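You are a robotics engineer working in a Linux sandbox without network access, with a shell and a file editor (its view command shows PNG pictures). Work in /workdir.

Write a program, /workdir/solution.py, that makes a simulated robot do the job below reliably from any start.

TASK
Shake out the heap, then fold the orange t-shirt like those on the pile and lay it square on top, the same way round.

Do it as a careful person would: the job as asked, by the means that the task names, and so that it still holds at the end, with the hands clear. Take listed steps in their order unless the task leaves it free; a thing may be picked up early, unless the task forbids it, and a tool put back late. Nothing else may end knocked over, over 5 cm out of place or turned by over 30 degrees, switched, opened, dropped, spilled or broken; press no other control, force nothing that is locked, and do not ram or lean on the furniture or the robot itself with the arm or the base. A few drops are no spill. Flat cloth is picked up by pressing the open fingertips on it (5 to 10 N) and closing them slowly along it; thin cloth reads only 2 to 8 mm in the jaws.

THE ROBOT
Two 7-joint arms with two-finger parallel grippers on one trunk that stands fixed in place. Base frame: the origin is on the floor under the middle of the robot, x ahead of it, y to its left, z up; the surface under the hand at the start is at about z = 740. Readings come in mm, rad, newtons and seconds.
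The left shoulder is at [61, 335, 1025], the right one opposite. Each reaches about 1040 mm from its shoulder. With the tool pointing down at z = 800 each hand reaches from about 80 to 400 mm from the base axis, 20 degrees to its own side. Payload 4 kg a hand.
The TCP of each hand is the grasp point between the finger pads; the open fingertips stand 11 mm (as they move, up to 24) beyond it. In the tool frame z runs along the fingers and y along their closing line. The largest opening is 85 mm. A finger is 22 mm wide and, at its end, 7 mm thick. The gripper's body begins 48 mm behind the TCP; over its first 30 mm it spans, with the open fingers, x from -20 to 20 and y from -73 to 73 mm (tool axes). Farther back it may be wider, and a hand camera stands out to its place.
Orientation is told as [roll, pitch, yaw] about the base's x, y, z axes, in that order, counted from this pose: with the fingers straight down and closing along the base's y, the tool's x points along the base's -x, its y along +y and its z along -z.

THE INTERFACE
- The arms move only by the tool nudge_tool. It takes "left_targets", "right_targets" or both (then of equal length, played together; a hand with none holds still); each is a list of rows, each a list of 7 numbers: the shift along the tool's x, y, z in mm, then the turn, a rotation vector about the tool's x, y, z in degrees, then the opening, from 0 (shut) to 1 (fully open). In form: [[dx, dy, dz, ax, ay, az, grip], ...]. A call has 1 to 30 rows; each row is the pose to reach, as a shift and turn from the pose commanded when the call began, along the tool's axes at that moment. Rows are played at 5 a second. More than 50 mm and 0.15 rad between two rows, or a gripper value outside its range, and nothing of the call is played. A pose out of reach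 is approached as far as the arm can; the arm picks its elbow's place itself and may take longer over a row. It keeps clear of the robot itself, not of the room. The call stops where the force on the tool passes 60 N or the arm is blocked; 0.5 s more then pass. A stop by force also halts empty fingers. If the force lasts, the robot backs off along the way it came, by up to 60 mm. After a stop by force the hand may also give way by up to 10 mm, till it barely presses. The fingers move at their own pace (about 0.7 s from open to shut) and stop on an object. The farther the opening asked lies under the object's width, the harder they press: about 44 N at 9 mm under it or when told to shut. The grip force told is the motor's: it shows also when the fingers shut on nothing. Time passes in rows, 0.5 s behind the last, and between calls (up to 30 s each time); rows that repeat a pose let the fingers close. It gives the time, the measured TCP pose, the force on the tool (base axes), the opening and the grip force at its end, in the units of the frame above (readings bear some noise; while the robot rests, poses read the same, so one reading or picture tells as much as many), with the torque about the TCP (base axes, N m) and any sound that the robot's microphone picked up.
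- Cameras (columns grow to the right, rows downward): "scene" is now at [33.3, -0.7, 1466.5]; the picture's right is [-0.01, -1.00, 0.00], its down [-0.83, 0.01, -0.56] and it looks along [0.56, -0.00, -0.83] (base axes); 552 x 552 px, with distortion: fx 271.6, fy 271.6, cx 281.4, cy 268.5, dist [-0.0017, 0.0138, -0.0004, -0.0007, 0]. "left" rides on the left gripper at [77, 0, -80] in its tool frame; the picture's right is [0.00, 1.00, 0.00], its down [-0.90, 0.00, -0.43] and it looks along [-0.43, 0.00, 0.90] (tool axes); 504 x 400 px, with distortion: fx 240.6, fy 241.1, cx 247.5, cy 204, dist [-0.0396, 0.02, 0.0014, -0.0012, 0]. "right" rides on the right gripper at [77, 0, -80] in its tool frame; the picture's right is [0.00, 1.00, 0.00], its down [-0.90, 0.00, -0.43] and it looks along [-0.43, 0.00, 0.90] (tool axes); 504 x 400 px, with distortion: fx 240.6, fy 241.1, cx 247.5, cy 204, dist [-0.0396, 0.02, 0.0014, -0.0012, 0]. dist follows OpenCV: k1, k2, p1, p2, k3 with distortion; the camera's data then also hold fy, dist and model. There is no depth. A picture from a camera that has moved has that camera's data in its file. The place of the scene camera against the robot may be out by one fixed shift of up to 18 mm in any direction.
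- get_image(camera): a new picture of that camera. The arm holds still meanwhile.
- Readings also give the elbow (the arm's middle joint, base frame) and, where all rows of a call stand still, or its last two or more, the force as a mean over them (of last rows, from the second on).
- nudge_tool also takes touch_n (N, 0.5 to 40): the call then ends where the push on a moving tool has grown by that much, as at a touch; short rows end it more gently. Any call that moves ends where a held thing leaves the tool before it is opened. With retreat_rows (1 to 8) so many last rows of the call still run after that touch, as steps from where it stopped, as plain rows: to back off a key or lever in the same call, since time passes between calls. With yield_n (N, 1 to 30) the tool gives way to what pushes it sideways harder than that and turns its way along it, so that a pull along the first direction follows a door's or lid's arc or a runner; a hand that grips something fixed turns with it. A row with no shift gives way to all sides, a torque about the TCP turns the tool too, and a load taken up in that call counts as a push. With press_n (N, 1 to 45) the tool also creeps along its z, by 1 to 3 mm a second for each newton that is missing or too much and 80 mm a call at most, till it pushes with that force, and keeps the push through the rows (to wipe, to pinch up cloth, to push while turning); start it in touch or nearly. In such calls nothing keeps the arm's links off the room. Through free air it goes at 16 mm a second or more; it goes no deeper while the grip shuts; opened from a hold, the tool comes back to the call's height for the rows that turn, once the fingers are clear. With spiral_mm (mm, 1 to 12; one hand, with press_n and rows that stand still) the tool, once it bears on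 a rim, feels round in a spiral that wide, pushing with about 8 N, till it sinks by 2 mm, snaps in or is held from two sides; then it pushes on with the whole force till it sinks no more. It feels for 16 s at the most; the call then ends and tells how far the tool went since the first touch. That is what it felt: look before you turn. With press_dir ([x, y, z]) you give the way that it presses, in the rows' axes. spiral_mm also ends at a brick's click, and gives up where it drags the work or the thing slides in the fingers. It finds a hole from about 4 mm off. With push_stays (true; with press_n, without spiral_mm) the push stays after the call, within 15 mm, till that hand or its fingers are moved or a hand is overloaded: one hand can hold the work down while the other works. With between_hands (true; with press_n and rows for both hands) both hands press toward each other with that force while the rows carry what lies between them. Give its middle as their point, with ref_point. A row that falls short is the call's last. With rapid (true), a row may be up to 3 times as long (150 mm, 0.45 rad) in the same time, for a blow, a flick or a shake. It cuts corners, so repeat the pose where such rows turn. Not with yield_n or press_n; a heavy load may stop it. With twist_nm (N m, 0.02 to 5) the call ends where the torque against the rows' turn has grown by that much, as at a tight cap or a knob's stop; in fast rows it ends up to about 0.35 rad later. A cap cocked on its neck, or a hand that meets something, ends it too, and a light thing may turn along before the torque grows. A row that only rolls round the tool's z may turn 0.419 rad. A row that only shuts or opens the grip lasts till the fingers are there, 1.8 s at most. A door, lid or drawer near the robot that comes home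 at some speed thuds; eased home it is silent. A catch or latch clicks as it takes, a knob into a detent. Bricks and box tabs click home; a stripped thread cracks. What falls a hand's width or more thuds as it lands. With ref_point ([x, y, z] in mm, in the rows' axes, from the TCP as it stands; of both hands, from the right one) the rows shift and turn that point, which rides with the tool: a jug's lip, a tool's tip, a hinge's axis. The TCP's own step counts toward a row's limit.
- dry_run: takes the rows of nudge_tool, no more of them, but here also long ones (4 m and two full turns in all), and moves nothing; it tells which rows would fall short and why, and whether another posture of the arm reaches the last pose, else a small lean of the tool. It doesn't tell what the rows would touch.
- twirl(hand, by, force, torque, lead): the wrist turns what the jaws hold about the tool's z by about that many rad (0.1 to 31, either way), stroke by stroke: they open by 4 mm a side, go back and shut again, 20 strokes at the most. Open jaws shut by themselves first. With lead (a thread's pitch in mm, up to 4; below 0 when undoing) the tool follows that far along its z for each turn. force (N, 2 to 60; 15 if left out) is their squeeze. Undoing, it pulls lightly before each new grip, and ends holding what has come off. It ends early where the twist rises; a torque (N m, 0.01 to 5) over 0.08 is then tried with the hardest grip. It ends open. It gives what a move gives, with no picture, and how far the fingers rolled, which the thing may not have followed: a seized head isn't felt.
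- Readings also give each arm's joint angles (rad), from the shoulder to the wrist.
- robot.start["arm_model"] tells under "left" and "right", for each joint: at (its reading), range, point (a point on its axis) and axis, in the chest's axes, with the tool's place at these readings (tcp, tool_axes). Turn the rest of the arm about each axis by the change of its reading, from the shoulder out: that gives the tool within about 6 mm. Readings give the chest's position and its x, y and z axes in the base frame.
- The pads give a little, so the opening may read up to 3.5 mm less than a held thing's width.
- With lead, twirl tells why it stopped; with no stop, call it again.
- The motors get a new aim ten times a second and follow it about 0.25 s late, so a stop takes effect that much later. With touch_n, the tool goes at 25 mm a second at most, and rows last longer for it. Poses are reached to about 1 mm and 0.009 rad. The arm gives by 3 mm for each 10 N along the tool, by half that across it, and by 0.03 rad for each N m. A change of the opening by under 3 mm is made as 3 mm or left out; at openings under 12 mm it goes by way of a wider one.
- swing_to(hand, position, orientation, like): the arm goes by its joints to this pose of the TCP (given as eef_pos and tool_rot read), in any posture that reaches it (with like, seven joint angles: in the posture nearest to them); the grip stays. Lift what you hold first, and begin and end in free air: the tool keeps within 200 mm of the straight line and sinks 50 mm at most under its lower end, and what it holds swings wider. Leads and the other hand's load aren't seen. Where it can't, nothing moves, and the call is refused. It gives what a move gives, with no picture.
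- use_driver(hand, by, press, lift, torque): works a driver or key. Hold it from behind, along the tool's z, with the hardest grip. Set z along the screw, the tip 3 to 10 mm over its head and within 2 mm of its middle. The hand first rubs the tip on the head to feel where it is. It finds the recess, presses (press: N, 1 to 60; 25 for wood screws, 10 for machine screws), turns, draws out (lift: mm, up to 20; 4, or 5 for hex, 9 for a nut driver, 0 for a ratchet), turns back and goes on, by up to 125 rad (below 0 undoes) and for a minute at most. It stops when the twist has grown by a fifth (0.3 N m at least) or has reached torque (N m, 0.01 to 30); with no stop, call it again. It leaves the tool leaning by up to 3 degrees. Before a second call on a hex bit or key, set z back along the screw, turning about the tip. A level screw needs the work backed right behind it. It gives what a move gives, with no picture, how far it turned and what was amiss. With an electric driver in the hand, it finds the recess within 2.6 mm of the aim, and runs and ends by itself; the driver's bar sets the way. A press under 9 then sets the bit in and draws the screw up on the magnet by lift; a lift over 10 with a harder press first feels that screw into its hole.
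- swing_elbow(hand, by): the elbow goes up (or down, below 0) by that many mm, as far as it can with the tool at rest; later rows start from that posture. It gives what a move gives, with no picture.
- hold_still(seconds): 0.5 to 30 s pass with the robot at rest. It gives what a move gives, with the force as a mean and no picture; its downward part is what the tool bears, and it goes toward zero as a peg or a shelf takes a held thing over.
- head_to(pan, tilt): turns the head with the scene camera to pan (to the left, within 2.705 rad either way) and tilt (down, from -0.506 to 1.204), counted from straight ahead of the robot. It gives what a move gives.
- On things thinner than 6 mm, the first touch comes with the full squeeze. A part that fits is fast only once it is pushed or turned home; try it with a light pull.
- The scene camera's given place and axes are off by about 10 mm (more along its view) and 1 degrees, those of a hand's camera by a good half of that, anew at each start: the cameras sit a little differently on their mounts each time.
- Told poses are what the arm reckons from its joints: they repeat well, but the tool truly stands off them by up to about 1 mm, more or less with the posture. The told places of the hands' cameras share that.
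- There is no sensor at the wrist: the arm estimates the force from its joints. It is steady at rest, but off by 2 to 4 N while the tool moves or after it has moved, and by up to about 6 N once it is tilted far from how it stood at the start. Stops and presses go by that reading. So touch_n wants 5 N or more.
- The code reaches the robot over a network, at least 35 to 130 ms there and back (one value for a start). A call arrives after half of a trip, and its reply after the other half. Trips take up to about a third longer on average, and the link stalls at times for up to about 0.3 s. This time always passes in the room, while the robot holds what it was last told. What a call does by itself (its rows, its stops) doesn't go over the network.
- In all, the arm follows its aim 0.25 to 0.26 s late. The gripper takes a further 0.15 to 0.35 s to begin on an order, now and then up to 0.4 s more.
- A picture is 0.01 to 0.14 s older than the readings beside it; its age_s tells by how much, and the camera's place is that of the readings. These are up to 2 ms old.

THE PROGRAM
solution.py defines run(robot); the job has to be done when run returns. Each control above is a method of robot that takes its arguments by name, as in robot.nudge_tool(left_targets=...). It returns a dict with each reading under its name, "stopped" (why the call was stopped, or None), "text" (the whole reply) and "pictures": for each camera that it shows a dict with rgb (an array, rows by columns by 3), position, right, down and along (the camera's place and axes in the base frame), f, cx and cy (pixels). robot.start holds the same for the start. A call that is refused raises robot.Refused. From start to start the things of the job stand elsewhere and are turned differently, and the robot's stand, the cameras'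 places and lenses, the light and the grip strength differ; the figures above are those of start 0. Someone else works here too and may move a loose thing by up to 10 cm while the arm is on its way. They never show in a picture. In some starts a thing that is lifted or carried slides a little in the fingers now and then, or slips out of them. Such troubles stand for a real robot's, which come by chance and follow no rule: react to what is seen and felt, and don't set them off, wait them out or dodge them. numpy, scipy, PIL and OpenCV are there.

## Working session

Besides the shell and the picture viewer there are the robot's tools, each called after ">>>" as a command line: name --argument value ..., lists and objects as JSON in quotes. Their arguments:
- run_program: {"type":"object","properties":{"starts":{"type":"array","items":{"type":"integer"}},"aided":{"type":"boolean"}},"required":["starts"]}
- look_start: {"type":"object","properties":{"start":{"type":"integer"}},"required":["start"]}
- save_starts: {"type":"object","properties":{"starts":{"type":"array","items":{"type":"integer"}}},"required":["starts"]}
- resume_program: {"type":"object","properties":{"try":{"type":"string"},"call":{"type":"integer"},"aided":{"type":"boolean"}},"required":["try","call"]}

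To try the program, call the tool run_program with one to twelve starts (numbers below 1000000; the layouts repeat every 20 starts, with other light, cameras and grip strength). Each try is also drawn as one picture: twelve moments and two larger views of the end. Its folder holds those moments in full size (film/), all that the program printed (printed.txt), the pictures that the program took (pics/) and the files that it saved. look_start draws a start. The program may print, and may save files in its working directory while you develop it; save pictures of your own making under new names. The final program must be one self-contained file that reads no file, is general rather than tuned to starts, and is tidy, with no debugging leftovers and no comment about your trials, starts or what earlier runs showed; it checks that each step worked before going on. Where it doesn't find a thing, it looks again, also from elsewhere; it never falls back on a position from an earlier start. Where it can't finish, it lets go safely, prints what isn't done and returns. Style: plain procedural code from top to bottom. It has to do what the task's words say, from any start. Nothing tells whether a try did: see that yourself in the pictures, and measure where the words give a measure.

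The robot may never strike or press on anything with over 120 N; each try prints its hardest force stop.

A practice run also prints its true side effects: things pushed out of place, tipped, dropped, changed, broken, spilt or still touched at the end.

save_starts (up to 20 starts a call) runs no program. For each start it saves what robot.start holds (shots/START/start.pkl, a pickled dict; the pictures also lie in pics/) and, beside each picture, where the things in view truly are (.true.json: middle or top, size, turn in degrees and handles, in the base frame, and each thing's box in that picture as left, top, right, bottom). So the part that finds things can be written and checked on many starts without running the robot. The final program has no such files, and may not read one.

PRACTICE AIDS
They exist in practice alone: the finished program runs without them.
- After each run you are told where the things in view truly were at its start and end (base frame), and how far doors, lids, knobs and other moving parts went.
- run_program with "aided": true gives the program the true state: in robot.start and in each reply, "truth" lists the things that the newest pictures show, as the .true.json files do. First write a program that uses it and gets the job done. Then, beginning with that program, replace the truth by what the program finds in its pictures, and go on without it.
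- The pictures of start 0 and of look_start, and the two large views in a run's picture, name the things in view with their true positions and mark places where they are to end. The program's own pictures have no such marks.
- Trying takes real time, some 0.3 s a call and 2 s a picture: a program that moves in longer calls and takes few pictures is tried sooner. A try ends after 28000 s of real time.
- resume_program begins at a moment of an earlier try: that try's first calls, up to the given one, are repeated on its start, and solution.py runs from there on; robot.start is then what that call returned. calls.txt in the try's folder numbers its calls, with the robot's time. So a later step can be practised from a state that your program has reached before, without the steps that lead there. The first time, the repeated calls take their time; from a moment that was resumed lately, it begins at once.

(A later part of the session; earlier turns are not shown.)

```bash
    MODE, GRIP = {0: "G edge", 1: "G across", 2: "F edge", 3: "F across", 4: "G edge", 5: "G on", 6: "F on", 7: "F edge", 8: "G edge", 10: "G across", 11: "F across", 19: "G edge"}.get(k, "G edge").split()
    UNPINCH = k % 2 == 0
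    print("variant", k, MODE, GRIP, UNPINCH); log("variant", k, MODE, GRIP, UNPINCH)
''')
sub('tmp/f6.py','S.cloth_in_air=lambda x: AIR.pop(0)','S.cloth_in_air=lambda x,top: AIR.pop(0)')
sub('tmp/f6.py',"AIR.append((np.array([[0,1540-700.],[0,1500]]),False))","AIR.append((np.array([[0,700.],[0,0]]),False))")
sub('tmp/f6.py',"""S.move(S.abreast([[660,0,1410]],420))
step('turn',S.turn_round)""","""S.move(S.abreast([[660,0,1410]],700))
step('turn',S.lay_sideways,510,0)""")
sub('tmp/f6.py',"np.array([720.,lane-180]),np.array([260.,lane-180])","np.array([800.,lane-190]),np.array([330.,lane-190])")
sub('tmp/f6.py',"o=(890,lane)","o=(860,lane)")
sub('tmp/f6.py',"step('stack',S.stack,p)\nQ.append(pile)\nstep('faults',S.faults)","""Q.append(poly([(-625,140),(-265,140),(-265,-140),(-625,-140)],0,o) if S.MODE=='G' else poly([(-265,140),(90,140),(90,-140),(-265,-140)],0,o))
p=step('across',S.fold_across,p)
step('stack',S.stack,p)
Q.append(pile);Q.append(pile)
step('faults',S.faults)
step('pat',S.dev,'pat')""")
E
./mk a_head.py b_arm.py c_eye.py d_open.py e_fold.py keys.py v1.py dev.py; cd tmp; grep -E "^(0|1|2|3|4|5|6|7|8|10|11|19) " piles.txt | while read k p; do echo "== $k"; python3 f6.py $k "$p" >/dev/null; grep -B1 -E "!!|EXC" log.txt | cut -c1-330; done
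```

```text
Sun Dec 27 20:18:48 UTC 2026
== 0
#77 [148.6|3] pinch<take_hem |l [776, -91, 772, 1, -52, -90] F[0, 0, 0] o42.5 g0 |r [350, -102, 772, 0, 0, -90] F[0, 0, 0] o42.5 g0 rows 14 J[0.3,1.6,2.1] [0.9,0.6,0.3]
      !! ['left short row 13 by 4 [ 0.3  1.6  2.1  0.  -3.   1.3  1.5]'] J [0.28, 1.65, 2.09, 0.03, -2.99, 1.32, 1.46] [0.91, 0.63, 0.34, 2.12, -0.46, 0.46, -1.79]
#78 [151.3|3] pinch<take_hem |l [718, -136, 764, 38, -21, -72] F[0, 0, 0] o3.2 g0 |r [371, -102, 772, 0, 0, -90] F[0, 0, 0] o3.2 g0 rows 10 J[0.6,2.2,-3.0] [0.9,0.6,0.4]
      !! ['left short row 0 by 59 [ 0.6  2.1 -3.   1.2 -3.   1.4  0.6]', 'left short row 1 by 59 [ 0.6  2.1 -3.   1.2 -3.   1.4  0.6]', 'left short row 2 by 59 [ 0.6  2.1 -3.   1.2 -3.   1.4  0.6]', 'left short row 3 by 59 [ 0.6  2.1 -3.   1.2 -3.   1.4  0.6]', 'left short row 4 by 59 [ 0.6  2.1 -3.   1.2 -3.   1.4  0.6]', 'left
--
#79 [154.4|3] hold_up |l [684, 208, 1441, 50, -4, 4] F[0, 0, 0] o3.2 g0 |r [650, -177, 1435, 47, 13, 0] F[0, 0, 0] o3.2 g0 rows 12 J[0.3,0.6,-3.0] [0.4,0.4,0.5]
      !! ['left short row 0 by 61 [ 0.7  2.1 -3.   1.3 -3.   1.6  0.6]', 'left short row 1 by 55 [ 0.6  2.  -3.   1.3 -3.   1.8  0.5]', 'left short row 2 by 49 [ 0.6  1.9 -3.   1.3 -3.   1.9  0.5]', 'left short row 3 by 45 [ 0.6  1.8 -3.   1.3 -3.   2.   0.4]', 'left short row 4 by 40 [ 0.5  1.6 -3.   1.2 -3.   2.   0.3]', 'left
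#80 [156.9|4] hold_up |l [658, 340, 1442, 46, 6, 2] F[0, 0, 0] o3.2 g0 |r [650, -336, 1435, 47, 0, 0] F[0, 0, 0] o3.2 g0 rows 9 J[0.1,0.6,-3.0] [0.2,0.4,0.6]
      !! ['left short row 0 by 16 [ 0.3  0.8 -3.   0.5 -3.   1.9 -0.2]', 'left short row 1 by 15 [ 0.3  0.8 -3.   0.6 -3.   1.9 -0.2]', 'left short row 2 by 15 [ 0.2  0.8 -3.   0.6 -3.   2.  -0.2]', 'left short row 3 by 14 [ 0.2  0.8 -3.   0.6 -3.   2.  -0.2]', 'left short row 4 by 14 [ 0.2  0.8 -3.   0.6 -3.   2.  -0.1]', 'left
#81 [157.8|4] hold_up |l [649, 334, 1432, 46, 6, 2] F[0, 0, 0] o3.2 g0 |r [650, -335, 1435, 47, 0, 0] F[0, 0, 0] o3.2 g0 rows 1 J[0.1,0.7,-3.0] [0.2,0.4,0.6]
      !! ['left short row 0 by 11 [ 0.1  0.7 -3.   0.4 -3.   2.  -0. ]'] J [0.1, 0.71, -3.05, 0.42, -3.05, 2.04, -0.03] [0.18, 0.35, 0.56, 0.43, -0.38, 1.57, 0.1]
#82 [160.9|4] shake<hold_up |l [647, 344, 1429, 50, 0, 0] F[0, 0, 0] o3.2 g0 |r [650, -335, 1435, 50, 0, 0] F[0, 0, 0] o3.2 g0 rows 12 J[-3.0,-0.3,-2.7] [0.4,0.3,0.9]
      !! ['left short row 0 by 19 [ 0.1  0.6 -3.   0.3 -3.   2.  -0. ]', 'left short row 1 by 38 [ 0.1  0.4 -3.   0.1 -3.   2.  -0. ]'] J [-3.02, -0.26, -2.71, 0.64, -0.31, 1.39, 0.17] [0.4, 0.3, 0.87, 0.62, -0.49, 1.44, 0.17]
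--
#95 [194.9|5] pinch<fold_side |l [843, 282, 774, 14, 0, 0] F[0, 0, 0] o42.5 g0 |r [310, 338, 778, 0, 26, 90] F[0, 0, 0] o42.5 g0 rows 6 J[-3.0,-1.3,-2.8] [1.0,1.0,-0.3]
      !! ["gap (-28, 'upper', 'wrist')"] J [-3.03, -1.29, -2.77, 0.51, 2.75, -1.13, -3.05] [0.98, 1.0, -0.29, 1.29, 0.1, 0.46, 0.4]
#96 [197.6|5] pinch<fold_side |l [843, 261, 774, 14, 0, -1] F[0, 0, 0] o3.2 g0 |r [332, 338, 778, 0, 26, 90] F[0, 0, 0] o3.2 g0 rows 10 J[-3.0,-1.3,-2.7] [1.0,1.0,-0.3]
      !! ["gap (-22, 'upper', 'fore')"] J [-2.98, -1.31, -2.66, 0.49, 2.65, -1.15, -3.05] [0.95, 1.03, -0.31, 1.24, 0.1, 0.49, 0.44]
#97 [200.7|5] fold_side |l [847, 185, 784, 18, -1, -2] F[0, 0, 0] o3.2 g0 |r [328, 105, 795, 0, 26, 90] F[0, 0, 0] o3.2 g0 rows 12 J[-2.8,-1.3,-2.4] [0.5,0.7,-0.5]
      !! ["gap (-24, 'upper', 'fore')"] J [-2.81, -1.31, -2.39, 0.55, 2.37, -1.11, -3.05] [0.51, 0.74, -0.48, 2.0, 0.08, 0.12, 0.67]
--
#139 [277.1|6] stack |l [309, -324, 827, 14, -30, -81] F[0, 0, 0] o3.2 g0 |r [342, -537, 827, 14, -18, 99] F[0, 0, 0] o3.2 g0 rows 18 J[1.3,0.8,0.2] [0.0,0.4,0.7]
      !! ["gap (21, 'upper', 'head')"] J [1.33, 0.83, 0.17, 1.54, -0.3, 0.21, 0.44] [0.02, 0.43, 0.67, 2.52, 0.9, -0.16, 1.37]
--
#143 [278.0|6] let_go<stack |l [309, -324, 827, 14, -30, -81] F[0, 0, 0] o25.5 g0 |r [342, -537, 827, 14, -18, 99] F[0, 0, 0] o25.5 g0 rows 1 J[1.3,0.8,0.2] [0.0,0.4,0.7]
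      !! ["gap (21, 'upper', 'head')"] J [1.33, 0.83, 0.17, 1.54, -0.3, 0.21, 0.44] [0.02, 0.43, 0.67, 2.52, 0.9, -0.16, 1.37]
--
#146 [279.7|6] stack |l [279, -328, 907, 14, -30, -81] F[0, 0, 0] o25.5 g0 |r [312, -542, 907, 14, -18, 99] F[0, 0, 0] o25.5 g0 rows 5 J[1.5,0.7,0.3] [-1.0,0.1,-0.4]
      !! ["gap (-12, 'upper', 'head')"] J [1.46, 0.7, 0.3, 1.5, -0.28, 0.4, 0.36] [-1.01, 0.08, -0.44, 2.43, 0.57, 0.31, 1.78]
--
#147 [282.6|6] look_at_pile<faults |l [450, 200, 1150, 0, 0, 0] F[0, 0, 0] o25.5 g0 |r [437, -408, 1300, 15, 0, 0] F[0, 0, 0] o3.2 g0 rows 11 J[0.9,0.3,0.9] [-1.1,0.2,-1.3]
      !! ["gap (-6, 'fore', 'head')"] J [0.92, 0.28, 0.86, 1.28, -0.21, 1.68, -0.1] [-1.13, 0.22, -1.26, 0.95, 0.24, 1.85, 0.01]
--
#153 [288.6|7]  |l [305, -326, 835, 0, -30, -81] F[0, 0, 0] o3.2 g0 |r [338, -538, 834, 0, -18, 99] F[0, 0, 0] o3.2 g0 rows 12 J[1.3,0.9,0.3] [-1.0,0.6,-0.8]
      !! ["gap (13, 'upper', 'head')"] J [1.29, 0.86, 0.32, 1.42, -0.92, 0.58, 1.0] [-1.0, 0.55, -0.82, 2.27, 1.17, 0.77, 1.01]
--
#155 [292.6|7]  |l [305, -326, 915, 0, -30, -81] F[0, 0, 0] o3.2 g0 |r [338, -538, 914, 0, -18, 99] F[0, 0, 0] o3.2 g0 rows 3 J[1.3,0.8,0.4] [-1.2,0.4,-1.0]
      !! ["gap (15, 'upper', 'head')"] J [1.34, 0.76, 0.42, 1.35, -0.82, 0.74, 0.85] [-1.19, 0.37, -1.02, 2.16, 0.83, 0.9, 1.37]
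#156 [295.5|7] look_at_pile<faults |l [450, 200, 1150, 0, 0, 0] F[0, 0, 0] o3.2 g0 |r [437, -408, 1300, 15, 0, 0] F[0, 0, 0] o3.2 g0 rows 11 J[1.0,0.3,1.1] [-1.1,0.2,-1.2]
      !! ["gap (12, 'upper', 'head')"] J [1.05, 0.33, 1.09, 1.28, -0.29, 1.7, -0.02] [-1.1, 0.2, -1.18, 0.95, 0.2, 1.84, 0.04]
== 1
#77 [148.6|3] pinch<take_hem |l [776, -91, 772, 1, -52, -90] F[0, 0, 0] o42.5 g0 |r [350, -102, 772, 0, 0, -90] F[0, 0, 0] o42.5 g0 rows 14 J[0.3,1.6,2.1] [0.9,0.6,0.3]
      !! ['left short row 13 by 4 [ 0.3  1.6  2.1  0.  -3.   1.3  1.5]'] J [0.28, 1.65, 2.09, 0.03, -2.99, 1.32, 1.46] [0.91, 0.63, 0.34, 2.12, -0.46, 0.46, -1.79]
#78 [151.3|3] pinch<take_hem |l [718, -136, 764, 38, -21, -72] F[0, 0, 0] o3.2 g0 |r [371, -102, 772, 0, 0, -90] F[0, 0, 0] o3.2 g0 rows 10 J[0.6,2.2,-3.0] [0.9,0.6,0.4]
      !! ['left short row 0 by 59 [ 0.6  2.1 -3.   1.2 -3.   1.4  0.6]', 'left short row 1 by 59 [ 0.6  2.1 -3.   1.2 -3.   1.4  0.6]', 'left short row 2 by 59 [ 0.6  2.1 -3.   1.2 -3.   1.4  0.6]', 'left short row 3 by 59 [ 0.6  2.1 -3.   1.2 -3.   1.4  0.6]', 'left short row 4 by 59 [ 0.6  2.1 -3.   1.2 -3.   1.4  0.6]', 'left
--
#79 [154.4|3] hold_up |l [684, 208, 1441, 50, -4, 4] F[0, 0, 0] o3.2 g0 |r [650, -177, 1435, 47, 13, 0] F[0, 0, 0] o3.2 g0 rows 12 J[0.3,0.6,-3.0] [0.4,0.4,0.5]
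      !! ['left short row 0 by 61 [ 0.7  2.1 -3.   1.3 -3.   1.6  0.6]', 'left short row 1 by 55 [ 0.6  2.  -3.   1.3 -3.   1.8  0.5]', 'left short row 2 by 49 [ 0.6  1.9 -3.   1.3 -3.   1.9  0.5]', 'left short row 3 by 45 [ 0.6  1.8 -3.   1.3 -3.   2.   0.4]', 'left short row 4 by 40 [ 0.5  1.6 -3.   1.2 -3.   2.   0.3]', 'left
#80 [156.9|4] hold_up |l [658, 340, 1442, 46, 6, 2] F[0, 0, 0] o3.2 g0 |r [650, -336, 1435, 47, 0, 0] F[0, 0, 0] o3.2 g0 rows 9 J[0.1,0.6,-3.0] [0.2,0.4,0.6]
      !! ['left short row 0 by 16 [ 0.3  0.8 -3.   0.5 -3.   1.9 -0.2]', 'left short row 1 by 15 [ 0.3  0.8 -3.   0.6 -3.   1.9 -0.2]', 'left short row 2 by 15 [ 0.2  0.8 -3.   0.6 -3.   2.  -0.2]', 'left short row 3 by 14 [ 0.2  0.8 -3.   0.6 -3.   2.  -0.2]', 'left short row 4 by 14 [ 0.2  0.8 -3.   0.6 -3.   2.  -0.1]', 'left
#81 [157.8|4] hold_up |l [649, 334, 1432, 46, 6, 2] F[0, 0, 0] o3.2 g0 |r [650, -335, 1435, 47, 0, 0] F[0, 0, 0] o3.2 g0 rows 1 J[0.1,0.7,-3.0] [0.2,0.4,0.6]
      !! ['left short row 0 by 11 [ 0.1  0.7 -3.   0.4 -3.   2.  -0. ]'] J [0.1, 0.71, -3.05, 0.42, -3.05, 2.04, -0.03] [0.18, 0.35, 0.56, 0.43, -0.38, 1.57, 0.1]
#82 [160.9|4] shake<hold_up |l [647, 344, 1429, 50, 0, 0] F[0, 0, 0] o3.2 g0 |r [650, -335, 1435, 50, 0, 0] F[0, 0, 0] o3.2 g0 rows 12 J[-3.0,-0.3,-2.7] [0.4,0.3,0.9]
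      !! ['left short row 0 by 19 [ 0.1  0.6 -3.   0.3 -3.   2.  -0. ]', 'left short row 1 by 38 [ 0.1  0.4 -3.   0.1 -3.   2.  -0. ]'] J [-3.02, -0.26, -2.71, 0.64, -0.31, 1.39, 0.17] [0.4, 0.3, 0.87, 0.62, -0.49, 1.44, 0.17]
--
#95 [193.1|4] pinch<fold_side |l [843, 282, 774, 14, 0, 0] F[0, 0, 0] o42.5 g0 |r [310, 338, 778, 0, 26, 90] F[0, 0, 0] o42.5 g0 rows 6 J[-3.0,-1.3,-2.8] [1.0,1.0,-0.3]
      !! ["gap (-28, 'upper', 'wrist')"] J [-3.03, -1.29, -2.77, 0.51, 2.75, -1.13, -3.05] [0.98, 1.0, -0.29, 1.29, 0.1, 0.46, 0.4]
#96 [195.8|4] pinch<fold_side |l [843, 261, 774, 14, 0, -1] F[0, 0, 0] o3.2 g0 |r [332, 338, 778, 0, 26, 90] F[0, 0, 0] o3.2 g0 rows 10 J[-3.0,-1.3,-2.7] [1.0,1.0,-0.3]
      !! ["gap (-22, 'upper', 'fore')"] J [-2.98, -1.31, -2.66, 0.49, 2.65, -1.15, -3.05] [0.95, 1.03, -0.31, 1.24, 0.1, 0.49, 0.44]
#97 [198.9|5] fold_side |l [847, 186, 784, 18, -1, -2] F[0, 0, 0] o3.2 g0 |r [328, 106, 795, 0, 26, 90] F[0, 0, 0] o3.2 g0 rows 12 J[-2.8,-1.3,-2.4] [0.5,0.7,-0.5]
      !! ["gap (-24, 'upper', 'fore')"] J [-2.81, -1.31, -2.39, 0.55, 2.37, -1.11, -3.05] [0.51, 0.74, -0.48, 2.0, 0.08, 0.12, 0.67]
--
#139 [276.7|6] stack |l [264, -356, 826, 14, -30, -8] F[0, 0, 0] o3.2 g0 |r [253, -562, 839, 11, -14, -8] F[0, 0, 0] o3.2 g0 rows 23 J[1.5,0.9,0.3] [-1.8,0.8,-1.5] ELBOW [-23.0, -631.0, 1308.0]
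      !! ['right short row 17 by 20 [-1.8  0.8 -1.5  2.5  1.5  0.9 -1. ]', 'right short row 21 by 7 [-1.8  0.9 -1.5  2.5  1.5  1.  -0.9]', 'right short row 22 by 26 [-1.8  0.8 -1.5  2.5  1.5  1.  -0.9]', "gap (-35, 'upper', 'head')", 'wall -639'] J [1.51, 0.87, 0.33, 1.47, -0.47, 0.28, -0.81] [-1.8, 0.85, -1.51, 2.53, 1.52, 0.98
--
#143 [277.6|6] let_go<stack |l [264, -356, 826, 14, -30, -8] F[0, 0, 0] o25.5 g0 |r [253, -562, 839, 11, -14, -8] F[0, 0, 0] o25.5 g0 rows 1 J[1.5,0.9,0.3] [-1.8,0.8,-1.5] ELBOW [-23.0, -631.0, 1308.0]
      !! ['right short row 0 by 26 [-1.8  0.8 -1.5  2.5  1.5  1.  -0.9]', "gap (-35, 'upper', 'head')", 'wall -631'] J [1.51, 0.87, 0.33, 1.47, -0.47, 0.28, -0.81] [-1.8, 0.85, -1.51, 2.53, 1.52, 0.98, -0.92]
--
#146 [279.5|6] stack |l [234, -352, 906, 14, -30, -8] F[0, 0, 0] o25.5 g0 |r [208, -540, 906, 11, -13, -8] F[0, 0, 0] o25.5 g0 rows 6 J[1.6,0.8,0.5] [-2.2,0.8,-2.0] ELBOW [-122.0, -550.0, 1334.0]
      !! ['right short row 0 by 9 [-1.8  0.9 -1.5  2.5  1.5  1.  -0.9]', "gap (-62, 'upper', 'head')", 'wall -640'] J [1.65, 0.75, 0.47, 1.46, -0.43, 0.45, -0.9] [-2.21, 0.76, -1.95, 2.51, 1.11, 1.03, -0.56]
--
#147 [282.2|6] look_at_pile<faults |l [450, 200, 1150, 0, 0, 0] F[0, 0, 0] o25.5 g0 |r [378, -482, 1300, 15, 0, 0] F[0, 0, 0] o3.2 g0 rows 10 J[0.9,0.3,0.8] [-1.6,0.4,-1.8]
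      !! ["gap (-58, 'fore', 'head')", 'wall -551'] J [0.89, 0.27, 0.82, 1.28, -0.2, 1.67, -0.12] [-1.64, 0.36, -1.82, 1.02, 0.42, 1.9, 0.05]
--
#153 [288.2|7]  |l [253, -355, 837, 0, -30, -8] F[0, 0, 0] o3.2 g0 |r [228, -544, 837, 0, -18, -8] F[0, 0, 0] o3.2 g0 rows 12 J[1.5,0.9,0.4] [-1.6,0.8,-1.5] ELBOW [53.0, -639.0, 1311.0]
      !! ["gap (-34, 'upper', 'head')", 'wall -639'] J [1.46, 0.88, 0.44, 1.4, -0.99, 0.6, -0.36] [-1.56, 0.84, -1.49, 2.53, 1.37, 1.19, -1.05]
#154 [290.9|7]  |l [253, -355, 837, 0, -30, -8] F[0, 0, 0] o3.2 g0 |r [228, -544, 837, 0, -18, -8] F[0, 0, 0] o3.2 g0 rows 10 J[1.5,0.9,0.4] [-1.6,0.9,-1.5] ELBOW [53.0, -645.0, 1304.0]
      !! ["gap (-19, 'upper', 'head')", 'wall -645'] J [1.46, 0.88, 0.44, 1.4, -0.99, 0.6, -0.36] [-1.56, 0.86, -1.51, 2.53, 1.37, 1.22, -1.06]
#155 [292.4|7]  |l [253, -355, 917, 0, -30, -8] F[0, 0, 0] o3.2 g0 |r [226, -542, 916, 0, -18, -8] F[0, 0, 0] o3.2 g0 rows 4 J[1.5,0.8,0.6] [-1.8,0.7,-1.8] ELBOW [-18.0, -592.0, 1345.0]
      !! ["gap (-33, 'upper', 'head')", 'wall -651'] J [1.51, 0.79, 0.55, 1.33, -0.88, 0.76, -0.51] [-1.81, 0.72, -1.83, 2.4, 1.07, 1.28, -0.76]
#156 [294.9|7] look_at_pile<faults |l [450, 200, 1150, 0, 0, 0] F[0, 0, 0] o3.2 g0 |r [378, -482, 1300, 15, 0, 0] F[0, 0, 0] o3.2 g0 rows 9 J[1.0,0.3,1.0] [-1.5,0.5,-2.0]
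      !! ["gap (-33, 'upper', 'head')", 'wall -565'] J [0.98, 0.3, 0.96, 1.28, -0.25, 1.68, -0.07] [-1.53, 0.47, -1.98, 1.03, 0.6, 1.97, -0.1]
--
#158 [297.8|7] faults |l [408, -102, 960, 0, -55, -90] F[0, 0, 0] o3.2 g0 |r [348, -482, 1150, 12, 0, 0] F[0, 0, 0] o3.2 g0 rows 11 J[0.7,0.5,0.3] [-1.8,0.6,-2.1] ELBOW [-6.0, -568.0, 1366.0]
      !! ['wall -568'] J [0.7, 0.52, 0.31, 2.01, -1.58, 0.97, 2.35] [-1.78, 0.64, -2.11, 1.62, 0.61, 1.64, -0.26]
== 2
#77 [148.6|3] pinch<take_hem |l [776, -91, 772, 1, -52, -90] F[0, 0, 0] o42.5 g0 |r [350, -102, 772, 0, 0, -90] F[0, 0, 0] o42.5 g0 rows 14 J[0.3,1.6,2.1] [0.9,0.6,0.3]
      !! ['left short row 13 by 4 [ 0.3  1.6  2.1  0.  -3.   1.3  1.5]'] J [0.28, 1.65, 2.09, 0.03, -2.99, 1.32, 1.46] [0.91, 0.63, 0.34, 2.12, -0.46, 0.46, -1.79]
#78 [151.3|3] pinch<take_hem |l [718, -136, 764, 38, -21, -72] F[0, 0, 0] o3.2 g0 |r [371, -102, 772, 0, 0, -90] F[0, 0, 0] o3.2 g0 rows 10 J[0.6,2.2,-3.0] [0.9,0.6,0.4]
      !! ['left short row 0 by 59 [ 0.6  2.1 -3.   1.2 -3.   1.4  0.6]', 'left short row 1 by 59 [ 0.6  2.1 -3.   1.2 -3.   1.4  0.6]', 'left short row 2 by 59 [ 0.6  2.1 -3.   1.2 -3.   1.4  0.6]', 'left short row 3 by 59 [ 0.6  2.1 -3.   1.2 -3.   1.4  0.6]', 'left short row 4 by 59 [ 0.6  2.1 -3.   1.2 -3.   1.4  0.6]', 'left
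--
#79 [154.4|3] hold_up |l [684, 208, 1441, 50, -4, 4] F[0, 0, 0] o3.2 g0 |r [650, -177, 1435, 47, 13, 0] F[0, 0, 0] o3.2 g0 rows 12 J[0.3,0.6,-3.0] [0.4,0.4,0.5]
      !! ['left short row 0 by 61 [ 0.7  2.1 -3.   1.3 -3.   1.6  0.6]', 'left short row 1 by 55 [ 0.6  2.  -3.   1.3 -3.   1.8  0.5]', 'left short row 2 by 49 [ 0.6  1.9 -3.   1.3 -3.   1.9  0.5]', 'left short row 3 by 45 [ 0.6  1.8 -3.   1.3 -3.   2.   0.4]', 'left short row 4 by 40 [ 0.5  1.6 -3.   1.2 -3.   2.   0.3]', 'left
#80 [156.9|4] hold_up |l [658, 340, 1442, 46, 6, 2] F[0, 0, 0] o3.2 g0 |r [650, -336, 1435, 47, 0, 0] F[0, 0, 0] o3.2 g0 rows 9 J[0.1,0.6,-3.0] [0.2,0.4,0.6]
      !! ['left short row 0 by 16 [ 0.3  0.8 -3.   0.5 -3.   1.9 -0.2]', 'left short row 1 by 15 [ 0.3  0.8 -3.   0.6 -3.   1.9 -0.2]', 'left short row 2 by 15 [ 0.2  0.8 -3.   0.6 -3.   2.  -0.2]', 'left short row 3 by 14 [ 0.2  0.8 -3.   0.6 -3.   2.  -0.2]', 'left short row 4 by 14 [ 0.2  0.8 -3.   0.6 -3.   2.  -0.1]', 'left
#81 [157.8|4] hold_up |l [649, 334, 1432, 46, 6, 2] F[0, 0, 0] o3.2 g0 |r [650, -335, 1435, 47, 0, 0] F[0, 0, 0] o3.2 g0 rows 1 J[0.1,0.7,-3.0] [0.2,0.4,0.6]
      !! ['left short row 0 by 11 [ 0.1  0.7 -3.   0.4 -3.   2.  -0. ]'] J [0.1, 0.71, -3.05, 0.42, -3.05, 2.04, -0.03] [0.18, 0.35, 0.56, 0.43, -0.38, 1.57, 0.1]
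#82 [160.9|4] shake<hold_up |l [647, 344, 1429, 50, 0, 0] F[0, 0, 0] o3.2 g0 |r [650, -335, 1435, 50, 0, 0] F[0, 0, 0] o3.2 g0 rows 12 J[-3.0,-0.3,-2.7] [0.4,0.3,0.9]
      !! ['left short row 0 by 19 [ 0.1  0.6 -3.   0.3 -3.   2.  -0. ]', 'left short row 1 by 38 [ 0.1  0.4 -3.   0.1 -3.   2.  -0. ]'] J [-3.02, -0.26, -2.71, 0.64, -0.31, 1.39, 0.17] [0.4, 0.3, 0.87, 0.62, -0.49, 1.44, 0.17]
--
#95 [194.9|4] pinch<fold_side |l [843, 282, 774, 14, 0, 0] F[0, 0, 0] o42.5 g0 |r [310, 338, 778, 0, 26, 90] F[0, 0, 0] o42.5 g0 rows 6 J[-3.0,-1.3,-2.8] [1.0,1.0,-0.3]
      !! ["gap (-28, 'upper', 'wrist')"] J [-3.03, -1.29, -2.77, 0.51, 2.75, -1.13, -3.05] [0.98, 1.0, -0.29, 1.29, 0.1, 0.46, 0.4]
< truncated lines 105-365 >
....   2.  -0. ]', 'left short row 1 by 38 [ 0.1  0.4 -3.   0.1 -3.   2.  -0. ]'] J [-3.02, -0.26, -2.71, 0.64, -0.31, 1.39, 0.17] [0.4, 0.3, 0.87, 0.62, -0.49, 1.44, 0.17]
--
#95 [194.9|4] pinch<fold_side |l [843, 282, 774, 14, 0, 0] F[0, 0, 0] o42.5 g0 |r [310, 338, 778, 0, 26, 90] F[0, 0, 0] o42.5 g0 rows 6 J[-3.0,-1.3,-2.8] [1.0,1.0,-0.3]
      !! ["gap (-28, 'upper', 'wrist')"] J [-3.03, -1.29, -2.77, 0.51, 2.75, -1.13, -3.05] [0.98, 1.0, -0.29, 1.29, 0.1, 0.46, 0.4]
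#96 [197.6|4] pinch<fold_side |l [843, 261, 774, 14, 0, -1] F[0, 0, 0] o3.2 g0 |r [332, 338, 778, 0, 26, 90] F[0, 0, 0] o3.2 g0 rows 10 J[-3.0,-1.3,-2.7] [1.0,1.0,-0.3]
      !! ["gap (-22, 'upper', 'fore')"] J [-2.98, -1.31, -2.66, 0.49, 2.65, -1.15, -3.05] [0.95, 1.03, -0.31, 1.24, 0.1, 0.49, 0.44]
#97 [200.7|4] fold_side |l [847, 184, 784, 18, -1, -2] F[0, 0, 0] o3.2 g0 |r [328, 104, 795, 0, 26, 90] F[0, 0, 0] o3.2 g0 rows 12 J[-2.8,-1.3,-2.4] [0.5,0.7,-0.5]
      !! ["gap (-24, 'upper', 'fore')"] J [-2.81, -1.31, -2.38, 0.54, 2.37, -1.11, -3.05] [0.51, 0.74, -0.48, 2.0, 0.08, 0.12, 0.68]
--
#139 [277.7|6] stack |l [333, -405, 827, 14, -30, -89] F[0, 0, 0] o3.2 g0 |r [337, -620, 827, 14, -18, 91] F[0, 0, 0] o3.2 g0 rows 17 J[1.4,1.0,0.3] [-0.6,0.4,0.2]
      !! ["gap (12, 'upper', 'head')"] J [1.37, 0.99, 0.28, 1.16, -0.37, 0.44, 0.56] [-0.64, 0.43, 0.16, 2.37, 0.34, -0.05, 2.02]
--
#143 [278.6|6] let_go<stack |l [333, -405, 827, 14, -30, -89] F[0, 0, 0] o25.5 g0 |r [337, -620, 827, 14, -18, 91] F[0, 0, 0] o25.5 g0 rows 1 J[1.4,1.0,0.3] [-0.6,0.4,0.2]
      !! ["gap (12, 'upper', 'head')"] J [1.37, 0.99, 0.28, 1.16, -0.37, 0.44, 0.56] [-0.64, 0.43, 0.16, 2.37, 0.34, -0.05, 2.02]
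--
#146 [280.3|6] stack |l [303, -405, 907, 14, -30, -89] F[0, 0, 0] o25.5 g0 |r [307, -621, 907, 14, -18, 91] F[0, 0, 0] o25.5 g0 rows 5 J[1.4,0.9,0.4] [-1.1,0.2,-0.3]
      !! ["gap (-16, 'upper', 'head')"] J [1.45, 0.88, 0.36, 1.14, -0.34, 0.59, 0.48] [-1.1, 0.18, -0.28, 2.31, 0.3, 0.28, 2.15]
--
#147 [283.2|6] look_at_pile<faults |l [450, 200, 1150, 0, 0, 0] F[0, 0, 0] o25.5 g0 |r [450, -509, 1300, 16, -1, 0] F[0, 0, 0] o3.2 g0 rows 11 J[1.0,0.3,0.9] [-0.9,0.2,-0.7]
      !! ["gap (-17, 'upper', 'head')"] J [0.95, 0.29, 0.91, 1.28, -0.23, 1.68, -0.09] [-0.94, 0.24, -0.66, 0.83, 0.07, 1.84, 0.34]
--
#153 [289.2|6]  |l [329, -405, 834, 0, -30, -89] F[0, 0, 0] o3.2 g0 |r [333, -620, 834, 0, -18, 91] F[0, 0, 0] o3.2 g0 rows 12 J[1.3,1.0,0.4] [-1.0,0.5,-0.4]
      !! ["gap (21, 'upper', 'head')"] J [1.32, 1.05, 0.44, 1.03, -0.87, 0.77, 0.91] [-0.96, 0.5, -0.45, 2.17, 1.01, 0.57, 1.28]
--
#155 [293.2|6]  |l [329, -405, 914, 0, -30, -89] F[0, 0, 0] o3.2 g0 |r [333, -620, 914, 0, -18, 91] F[0, 0, 0] o3.2 g0 rows 3 J[1.3,1.0,0.5] [-1.1,0.3,-0.6]
      !! ["gap (22, 'upper', 'head')"] J [1.33, 0.96, 0.5, 0.94, -0.81, 0.93, 0.81] [-1.12, 0.34, -0.63, 2.07, 0.71, 0.76, 1.61]
#156 [296.1|6] look_at_pile<faults |l [450, 200, 1150, 0, 0, 0] F[0, 0, 0] o3.2 g0 |r [450, -509, 1300, 16, -1, 0] F[0, 0, 0] o3.2 g0 rows 11 J[1.1,0.3,1.1] [-1.0,0.2,-0.7]
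      !! ["gap (21, 'upper', 'head')"] J [1.07, 0.34, 1.13, 1.28, -0.31, 1.7, -0.0] [-0.95, 0.24, -0.67, 0.83, 0.08, 1.84, 0.34]
== 11
#77 [148.6|3] pinch<take_hem |l [776, -91, 772, 1, -52, -90] F[0, 0, 0] o42.5 g0 |r [350, -102, 772, 0, 0, -90] F[0, 0, 0] o42.5 g0 rows 14 J[0.3,1.6,2.1] [0.9,0.6,0.3]
      !! ['left short row 13 by 4 [ 0.3  1.6  2.1  0.  -3.   1.3  1.5]'] J [0.28, 1.65, 2.09, 0.03, -2.99, 1.32, 1.46] [0.91, 0.63, 0.34, 2.12, -0.46, 0.46, -1.79]
#78 [151.3|3] pinch<take_hem |l [718, -136, 764, 38, -21, -72] F[0, 0, 0] o3.2 g0 |r [371, -102, 772, 0, 0, -90] F[0, 0, 0] o3.2 g0 rows 10 J[0.6,2.2,-3.0] [0.9,0.6,0.4]
      !! ['left short row 0 by 59 [ 0.6  2.1 -3.   1.2 -3.   1.4  0.6]', 'left short row 1 by 59 [ 0.6  2.1 -3.   1.2 -3.   1.4  0.6]', 'left short row 2 by 59 [ 0.6  2.1 -3.   1.2 -3.   1.4  0.6]', 'left short row 3 by 59 [ 0.6  2.1 -3.   1.2 -3.   1.4  0.6]', 'left short row 4 by 59 [ 0.6  2.1 -3.   1.2 -3.   1.4  0.6]', 'left
--
#79 [154.4|3] hold_up |l [684, 208, 1441, 50, -4, 4] F[0, 0, 0] o3.2 g0 |r [650, -177, 1435, 47, 13, 0] F[0, 0, 0] o3.2 g0 rows 12 J[0.3,0.6,-3.0] [0.4,0.4,0.5]
      !! ['left short row 0 by 61 [ 0.7  2.1 -3.   1.3 -3.   1.6  0.6]', 'left short row 1 by 55 [ 0.6  2.  -3.   1.3 -3.   1.8  0.5]', 'left short row 2 by 49 [ 0.6  1.9 -3.   1.3 -3.   1.9  0.5]', 'left short row 3 by 45 [ 0.6  1.8 -3.   1.3 -3.   2.   0.4]', 'left short row 4 by 40 [ 0.5  1.6 -3.   1.2 -3.   2.   0.3]', 'left
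#80 [156.9|3] hold_up |l [658, 340, 1442, 46, 6, 2] F[0, 0, 0] o3.2 g0 |r [650, -336, 1435, 47, 0, 0] F[0, 0, 0] o3.2 g0 rows 9 J[0.1,0.6,-3.0] [0.2,0.4,0.6]
      !! ['left short row 0 by 16 [ 0.3  0.8 -3.   0.5 -3.   1.9 -0.2]', 'left short row 1 by 15 [ 0.3  0.8 -3.   0.6 -3.   1.9 -0.2]', 'left short row 2 by 15 [ 0.2  0.8 -3.   0.6 -3.   2.  -0.2]', 'left short row 3 by 14 [ 0.2  0.8 -3.   0.6 -3.   2.  -0.2]', 'left short row 4 by 14 [ 0.2  0.8 -3.   0.6 -3.   2.  -0.1]', 'left
#81 [157.8|3] hold_up |l [649, 334, 1432, 46, 6, 2] F[0, 0, 0] o3.2 g0 |r [650, -335, 1435, 47, 0, 0] F[0, 0, 0] o3.2 g0 rows 1 J[0.1,0.7,-3.0] [0.2,0.4,0.6]
      !! ['left short row 0 by 11 [ 0.1  0.7 -3.   0.4 -3.   2.  -0. ]'] J [0.1, 0.71, -3.05, 0.42, -3.05, 2.04, -0.03] [0.18, 0.35, 0.56, 0.43, -0.38, 1.57, 0.1]
#82 [160.9|4] shake<hold_up |l [647, 344, 1429, 50, 0, 0] F[0, 0, 0] o3.2 g0 |r [650, -335, 1435, 50, 0, 0] F[0, 0, 0] o3.2 g0 rows 12 J[-3.0,-0.3,-2.7] [0.4,0.3,0.9]
      !! ['left short row 0 by 19 [ 0.1  0.6 -3.   0.3 -3.   2.  -0. ]', 'left short row 1 by 38 [ 0.1  0.4 -3.   0.1 -3.   2.  -0. ]'] J [-3.02, -0.26, -2.71, 0.64, -0.31, 1.39, 0.17] [0.4, 0.3, 0.87, 0.62, -0.49, 1.44, 0.17]
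--
#95 [194.9|4] pinch<fold_side |l [843, 282, 774, 14, 0, 0] F[0, 0, 0] o42.5 g0 |r [310, 338, 778, 0, 26, 90] F[0, 0, 0] o42.5 g0 rows 6 J[-3.0,-1.3,-2.8] [1.0,1.0,-0.3]
      !! ["gap (-28, 'upper', 'wrist')"] J [-3.03, -1.29, -2.77, 0.51, 2.75, -1.13, -3.05] [0.98, 1.0, -0.29, 1.29, 0.1, 0.46, 0.4]
#96 [197.6|4] pinch<fold_side |l [843, 261, 774, 14, 0, -1] F[0, 0, 0] o3.2 g0 |r [332, 338, 778, 0, 26, 90] F[0, 0, 0] o3.2 g0 rows 10 J[-3.0,-1.3,-2.7] [1.0,1.0,-0.3]
      !! ["gap (-22, 'upper', 'fore')"] J [-2.98, -1.31, -2.66, 0.49, 2.65, -1.15, -3.05] [0.95, 1.03, -0.31, 1.24, 0.1, 0.49, 0.44]
#97 [200.7|4] fold_side |l [847, 184, 784, 18, -1, -2] F[0, 0, 0] o3.2 g0 |r [328, 104, 795, 0, 26, 90] F[0, 0, 0] o3.2 g0 rows 12 J[-2.8,-1.3,-2.4] [0.5,0.7,-0.5]
      !! ["gap (-24, 'upper', 'fore')"] J [-2.81, -1.31, -2.38, 0.54, 2.37, -1.11, -3.05] [0.51, 0.74, -0.48, 2.0, 0.08, 0.12, 0.68]
--
#139 [277.7|6] stack |l [295, -437, 827, 14, -30, -84] F[0, 0, 0] o3.2 g0 |r [317, -651, 827, 14, -18, 96] F[0, 0, 0] o3.2 g0 rows 17 J[1.4,1.0,0.3] [-0.9,0.4,0.0]
      !! ["gap (-11, 'upper', 'head')", 'wall -557'] J [1.44, 1.04, 0.3, 1.06, -0.28, 0.5, 0.32] [-0.88, 0.44, 0.03, 2.34, 0.21, -0.03, 2.37]
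--
#143 [278.6|6] let_go<stack |l [295, -437, 827, 14, -30, -84] F[0, 0, 0] o25.5 g0 |r [317, -651, 827, 14, -18, 96] F[0, 0, 0] o25.5 g0 rows 1 J[1.4,1.0,0.3] [-0.9,0.4,0.0]
      !! ["gap (-11, 'upper', 'head')", 'wall -557'] J [1.44, 1.04, 0.3, 1.06, -0.28, 0.5, 0.32] [-0.88, 0.44, 0.03, 2.34, 0.21, -0.03, 2.37]
--
#146 [280.3|6] stack |l [265, -440, 907, 14, -30, -84] F[0, 0, 0] o25.5 g0 |r [287, -655, 907, 14, -18, 96] F[0, 0, 0] o25.5 g0 rows 5 J[1.5,0.9,0.4] [-1.3,0.2,-0.3]
      !! ["gap (-36, 'upper', 'head')", 'wall -560'] J [1.51, 0.94, 0.36, 1.01, -0.26, 0.66, 0.25] [-1.28, 0.21, -0.34, 2.27, 0.18, 0.28, 2.47]
--
#147 [283.2|6] look_at_pile<faults |l [450, 200, 1150, 0, 0, 0] F[0, 0, 0] o25.5 g0 |r [419, -529, 1300, 17, -1, 0] F[0, 0, 0] o3.2 g0 rows 11 J[0.9,0.3,0.8] [-1.1,0.2,-0.7]
      !! ["gap (-34, 'upper', 'head')", 'wall -560'] J [0.91, 0.28, 0.85, 1.28, -0.21, 1.68, -0.1] [-1.11, 0.19, -0.69, 0.89, 0.01, 1.83, 0.44]
--
#153 [289.2|6]  |l [291, -438, 835, 0, -30, -84] F[0, 0, 0] o3.2 g0 |r [313, -652, 834, 0, -18, 96] F[0, 0, 0] o3.2 g0 rows 12 J[1.4,1.1,0.4] [-1.1,0.5,-0.4]
      !! ["gap (5, 'upper', 'head')", 'wall -557'] J [1.38, 1.08, 0.45, 0.93, -0.82, 0.79, 0.69] [-1.06, 0.5, -0.44, 2.16, 1.01, 0.53, 1.47]
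#154 [291.9|6]  |l [291, -438, 835, 0, -30, -84] F[0, 0, 0] o3.2 g0 |r [313, -652, 834, 0, -18, 96] F[0, 0, 0] o3.2 g0 rows 10 J[1.4,1.1,0.4] [-1.1,0.5,-0.4]
      !! ["gap (6, 'upper', 'head')", 'wall -557'] J [1.38, 1.08, 0.45, 0.93, -0.82, 0.79, 0.69] [-1.06, 0.5, -0.44, 2.16, 1.01, 0.53, 1.47]
#155 [293.2|6]  |l [291, -438, 915, 0, -30, -84] F[0, 0, 0] o3.2 g0 |r [313, -652, 914, 0, -18, 96] F[0, 0, 0] o3.2 g0 rows 3 J[1.4,1.0,0.5] [-1.2,0.4,-0.6]
      !! ["gap (5, 'upper', 'head')", 'wall -557'] J [1.39, 1.01, 0.51, 0.84, -0.77, 0.95, 0.6] [-1.23, 0.35, -0.63, 2.05, 0.71, 0.73, 1.8]
#156 [296.1|6] look_at_pile<faults |l [450, 200, 1150, 0, 0, 0] F[0, 0, 0] o3.2 g0 |r [419, -529, 1300, 17, -1, 0] F[0, 0, 0] o3.2 g0 rows 11 J[1.1,0.3,1.1] [-1.1,0.2,-0.7]
      !! ["gap (6, 'upper', 'head')", 'wall -557'] J [1.06, 0.33, 1.11, 1.28, -0.3, 1.7, -0.01] [-1.11, 0.19, -0.7, 0.89, 0.02, 1.83, 0.44]
== 19
#77 [148.6|3] pinch<take_hem |l [776, -91, 772, 1, -52, -90] F[0, 0, 0] o42.5 g0 |r [350, -102, 772, 0, 0, -90] F[0, 0, 0] o42.5 g0 rows 14 J[0.3,1.6,2.1] [0.9,0.6,0.3]
      !! ['left short row 13 by 4 [ 0.3  1.6  2.1  0.  -3.   1.3  1.5]'] J [0.28, 1.65, 2.09, 0.03, -2.99, 1.32, 1.46] [0.91, 0.63, 0.34, 2.12, -0.46, 0.46, -1.79]
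#78 [151.3|3] pinch<take_hem |l [718, -136, 764, 38, -21, -72] F[0, 0, 0] o3.2 g0 |r [371, -102, 772, 0, 0, -90] F[0, 0, 0] o3.2 g0 rows 10 J[0.6,2.2,-3.0] [0.9,0.6,0.4]
      !! ['left short row 0 by 59 [ 0.6  2.1 -3.   1.2 -3.   1.4  0.6]', 'left short row 1 by 59 [ 0.6  2.1 -3.   1.2 -3.   1.4  0.6]', 'left short row 2 by 59 [ 0.6  2.1 -3.   1.2 -3.   1.4  0.6]', 'left short row 3 by 59 [ 0.6  2.1 -3.   1.2 -3.   1.4  0.6]', 'left short row 4 by 59 [ 0.6  2.1 -3.   1.2 -3.   1.4  0.6]', 'left
--
#79 [154.4|3] hold_up |l [684, 208, 1441, 50, -4, 4] F[0, 0, 0] o3.2 g0 |r [650, -177, 1435, 47, 13, 0] F[0, 0, 0] o3.2 g0 rows 12 J[0.3,0.6,-3.0] [0.4,0.4,0.5]
      !! ['left short row 0 by 61 [ 0.7  2.1 -3.   1.3 -3.   1.6  0.6]', 'left short row 1 by 55 [ 0.6  2.  -3.   1.3 -3.   1.8  0.5]', 'left short row 2 by 49 [ 0.6  1.9 -3.   1.3 -3.   1.9  0.5]', 'left short row 3 by 45 [ 0.6  1.8 -3.   1.3 -3.   2.   0.4]', 'left short row 4 by 40 [ 0.5  1.6 -3.   1.2 -3.   2.   0.3]', 'left
#80 [156.9|3] hold_up |l [658, 340, 1442, 46, 6, 2] F[0, 0, 0] o3.2 g0 |r [650, -336, 1435, 47, 0, 0] F[0, 0, 0] o3.2 g0 rows 9 J[0.1,0.6,-3.0] [0.2,0.4,0.6]
      !! ['left short row 0 by 16 [ 0.3  0.8 -3.   0.5 -3.   1.9 -0.2]', 'left short row 1 by 15 [ 0.3  0.8 -3.   0.6 -3.   1.9 -0.2]', 'left short row 2 by 15 [ 0.2  0.8 -3.   0.6 -3.   2.  -0.2]', 'left short row 3 by 14 [ 0.2  0.8 -3.   0.6 -3.   2.  -0.2]', 'left short row 4 by 14 [ 0.2  0.8 -3.   0.6 -3.   2.  -0.1]', 'left
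#81 [157.8|3] hold_up |l [649, 334, 1432, 46, 6, 2] F[0, 0, 0] o3.2 g0 |r [650, -335, 1435, 47, 0, 0] F[0, 0, 0] o3.2 g0 rows 1 J[0.1,0.7,-3.0] [0.2,0.4,0.6]
      !! ['left short row 0 by 11 [ 0.1  0.7 -3.   0.4 -3.   2.  -0. ]'] J [0.1, 0.71, -3.05, 0.42, -3.05, 2.04, -0.03] [0.18, 0.35, 0.56, 0.43, -0.38, 1.57, 0.1]
#82 [160.9|4] shake<hold_up |l [647, 344, 1429, 50, 0, 0] F[0, 0, 0] o3.2 g0 |r [650, -335, 1435, 50, 0, 0] F[0, 0, 0] o3.2 g0 rows 12 J[-3.0,-0.3,-2.7] [0.4,0.3,0.9]
      !! ['left short row 0 by 19 [ 0.1  0.6 -3.   0.3 -3.   2.  -0. ]', 'left short row 1 by 38 [ 0.1  0.4 -3.   0.1 -3.   2.  -0. ]'] J [-3.02, -0.26, -2.71, 0.64, -0.31, 1.39, 0.17] [0.4, 0.3, 0.87, 0.62, -0.49, 1.44, 0.17]
--
#95 [194.9|4] pinch<fold_side |l [843, 282, 774, 14, 0, 0] F[0, 0, 0] o42.5 g0 |r [310, 338, 778, 0, 26, 90] F[0, 0, 0] o42.5 g0 rows 6 J[-3.0,-1.3,-2.8] [1.0,1.0,-0.3]
      !! ["gap (-28, 'upper', 'wrist')"] J [-3.03, -1.29, -2.77, 0.51, 2.75, -1.13, -3.05] [0.98, 1.0, -0.29, 1.29, 0.1, 0.46, 0.4]
#96 [197.6|4] pinch<fold_side |l [843, 261, 774, 14, 0, -1] F[0, 0, 0] o3.2 g0 |r [332, 338, 778, 0, 26, 90] F[0, 0, 0] o3.2 g0 rows 10 J[-3.0,-1.3,-2.7] [1.0,1.0,-0.3]
      !! ["gap (-22, 'upper', 'fore')"] J [-2.98, -1.31, -2.66, 0.49, 2.65, -1.15, -3.05] [0.95, 1.03, -0.31, 1.24, 0.1, 0.49, 0.44]
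#97 [200.7|4] fold_side |l [847, 185, 784, 18, -1, -2] F[0, 0, 0] o3.2 g0 |r [328, 105, 795, 0, 26, 90] F[0, 0, 0] o3.2 g0 rows 12 J[-2.8,-1.3,-2.4] [0.5,0.7,-0.5]
      !! ["gap (-24, 'upper', 'fore')"] J [-2.81, -1.31, -2.38, 0.55, 2.37, -1.11, -3.05] [0.51, 0.74, -0.48, 2.0, 0.08, 0.12, 0.67]
--
#139 [277.1|6] stack |l [315, -376, 827, 14, -30, -71] F[0, 0, 0] o3.2 g0 |r [384, -580, 827, 14, -18, 109] F[0, 0, 0] o3.2 g0 rows 18 J[1.4,0.9,0.2] [-0.3,0.4,0.3]
      !! ["gap (9, 'upper', 'head')"] J [1.36, 0.92, 0.22, 1.32, -0.28, 0.34, 0.19] [-0.33, 0.45, 0.3, 2.33, 0.68, -0.0, 1.8]
--
#143 [278.0|6] let_go<stack |l [315, -376, 827, 14, -30, -71] F[0, 0, 0] o25.5 g0 |r [384, -580, 827, 14, -18, 109] F[0, 0, 0] o25.5 g0 rows 1 J[1.4,0.9,0.2] [-0.3,0.4,0.3]
      !! ["gap (9, 'upper', 'head')"] J [1.36, 0.92, 0.22, 1.32, -0.28, 0.34, 0.19] [-0.33, 0.45, 0.3, 2.33, 0.68, -0.0, 1.8]
--
#146 [279.7|6] stack |l [286, -385, 907, 14, -30, -71] F[0, 0, 0] o25.5 g0 |r [355, -590, 907, 14, -18, 109] F[0, 0, 0] o25.5 g0 rows 5 J[1.5,0.8,0.3] [-0.9,0.2,-0.3]
      !! ["gap (-18, 'upper', 'head')"] J [1.46, 0.82, 0.31, 1.26, -0.26, 0.52, 0.12] [-0.89, 0.21, -0.28, 2.27, 0.53, 0.33, 2.05]
--
#147 [282.8|6] look_at_pile<faults |l [450, 200, 1150, 0, 0, 0] F[0, 0, 0] o25.5 g0 |r [453, -432, 1300, 15, 0, 0] F[0, 0, 0] o3.2 g0 rows 12 J[0.9,0.3,0.8] [-0.8,0.2,-0.7]
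      !! ["gap (-20, 'upper', 'head')"] J [0.87, 0.27, 0.78, 1.28, -0.19, 1.67, -0.13] [-0.8, 0.17, -0.67, 0.91, 0.07, 1.83, 0.18]
--
#153 [289.0|6]  |l [312, -379, 836, 0, -30, -71] F[0, 0, 0] o3.2 g0 |r [380, -582, 835, 0, -18, 109] F[0, 0, 0] o3.2 g0 rows 13 J[1.3,1.0,0.4] [-0.8,0.5,-0.5]
      !! ["gap (13, 'upper', 'head')"] J [1.32, 0.96, 0.38, 1.19, -0.86, 0.68, 0.65] [-0.81, 0.54, -0.48, 2.11, 0.96, 0.66, 1.5]
#154 [291.7|6]  |l [312, -379, 836, 0, -30, -71] F[0, 0, 0] o3.2 g0 |r [380, -582, 835, 0, -18, 109] F[0, 0, 0] o3.2 g0 rows 10 J[1.3,1.0,0.4] [-0.8,0.5,-0.5]
      !! ["gap (24, 'upper', 'head')"] J [1.32, 0.96, 0.38, 1.19, -0.86, 0.68, 0.65] [-0.81, 0.54, -0.48, 2.11, 0.96, 0.66, 1.5]
#155 [293.0|6]  |l [312, -379, 916, 0, -30, -71] F[0, 0, 0] o3.2 g0 |r [380, -582, 915, 0, -18, 109] F[0, 0, 0] o3.2 g0 rows 3 J[1.4,0.9,0.4] [-0.9,0.4,-0.6]
      !! ["gap (14, 'upper', 'head')"] J [1.35, 0.88, 0.45, 1.11, -0.78, 0.84, 0.54] [-0.94, 0.38, -0.63, 2.0, 0.72, 0.84, 1.77]
#156 [296.1|6] look_at_pile<faults |l [450, 200, 1150, 0, 0, 0] F[0, 0, 0] o3.2 g0 |r [453, -432, 1300, 15, 0, 0] F[0, 0, 0] o3.2 g0 rows 12 J[1.0,0.3,1.0] [-0.8,0.2,-0.6]
      !! ["gap (13, 'upper', 'head')"] J [1.02, 0.32, 1.04, 1.28, -0.27, 1.69, -0.04] [-0.78, 0.17, -0.65, 0.91, 0.06, 1.83, 0.18]
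```

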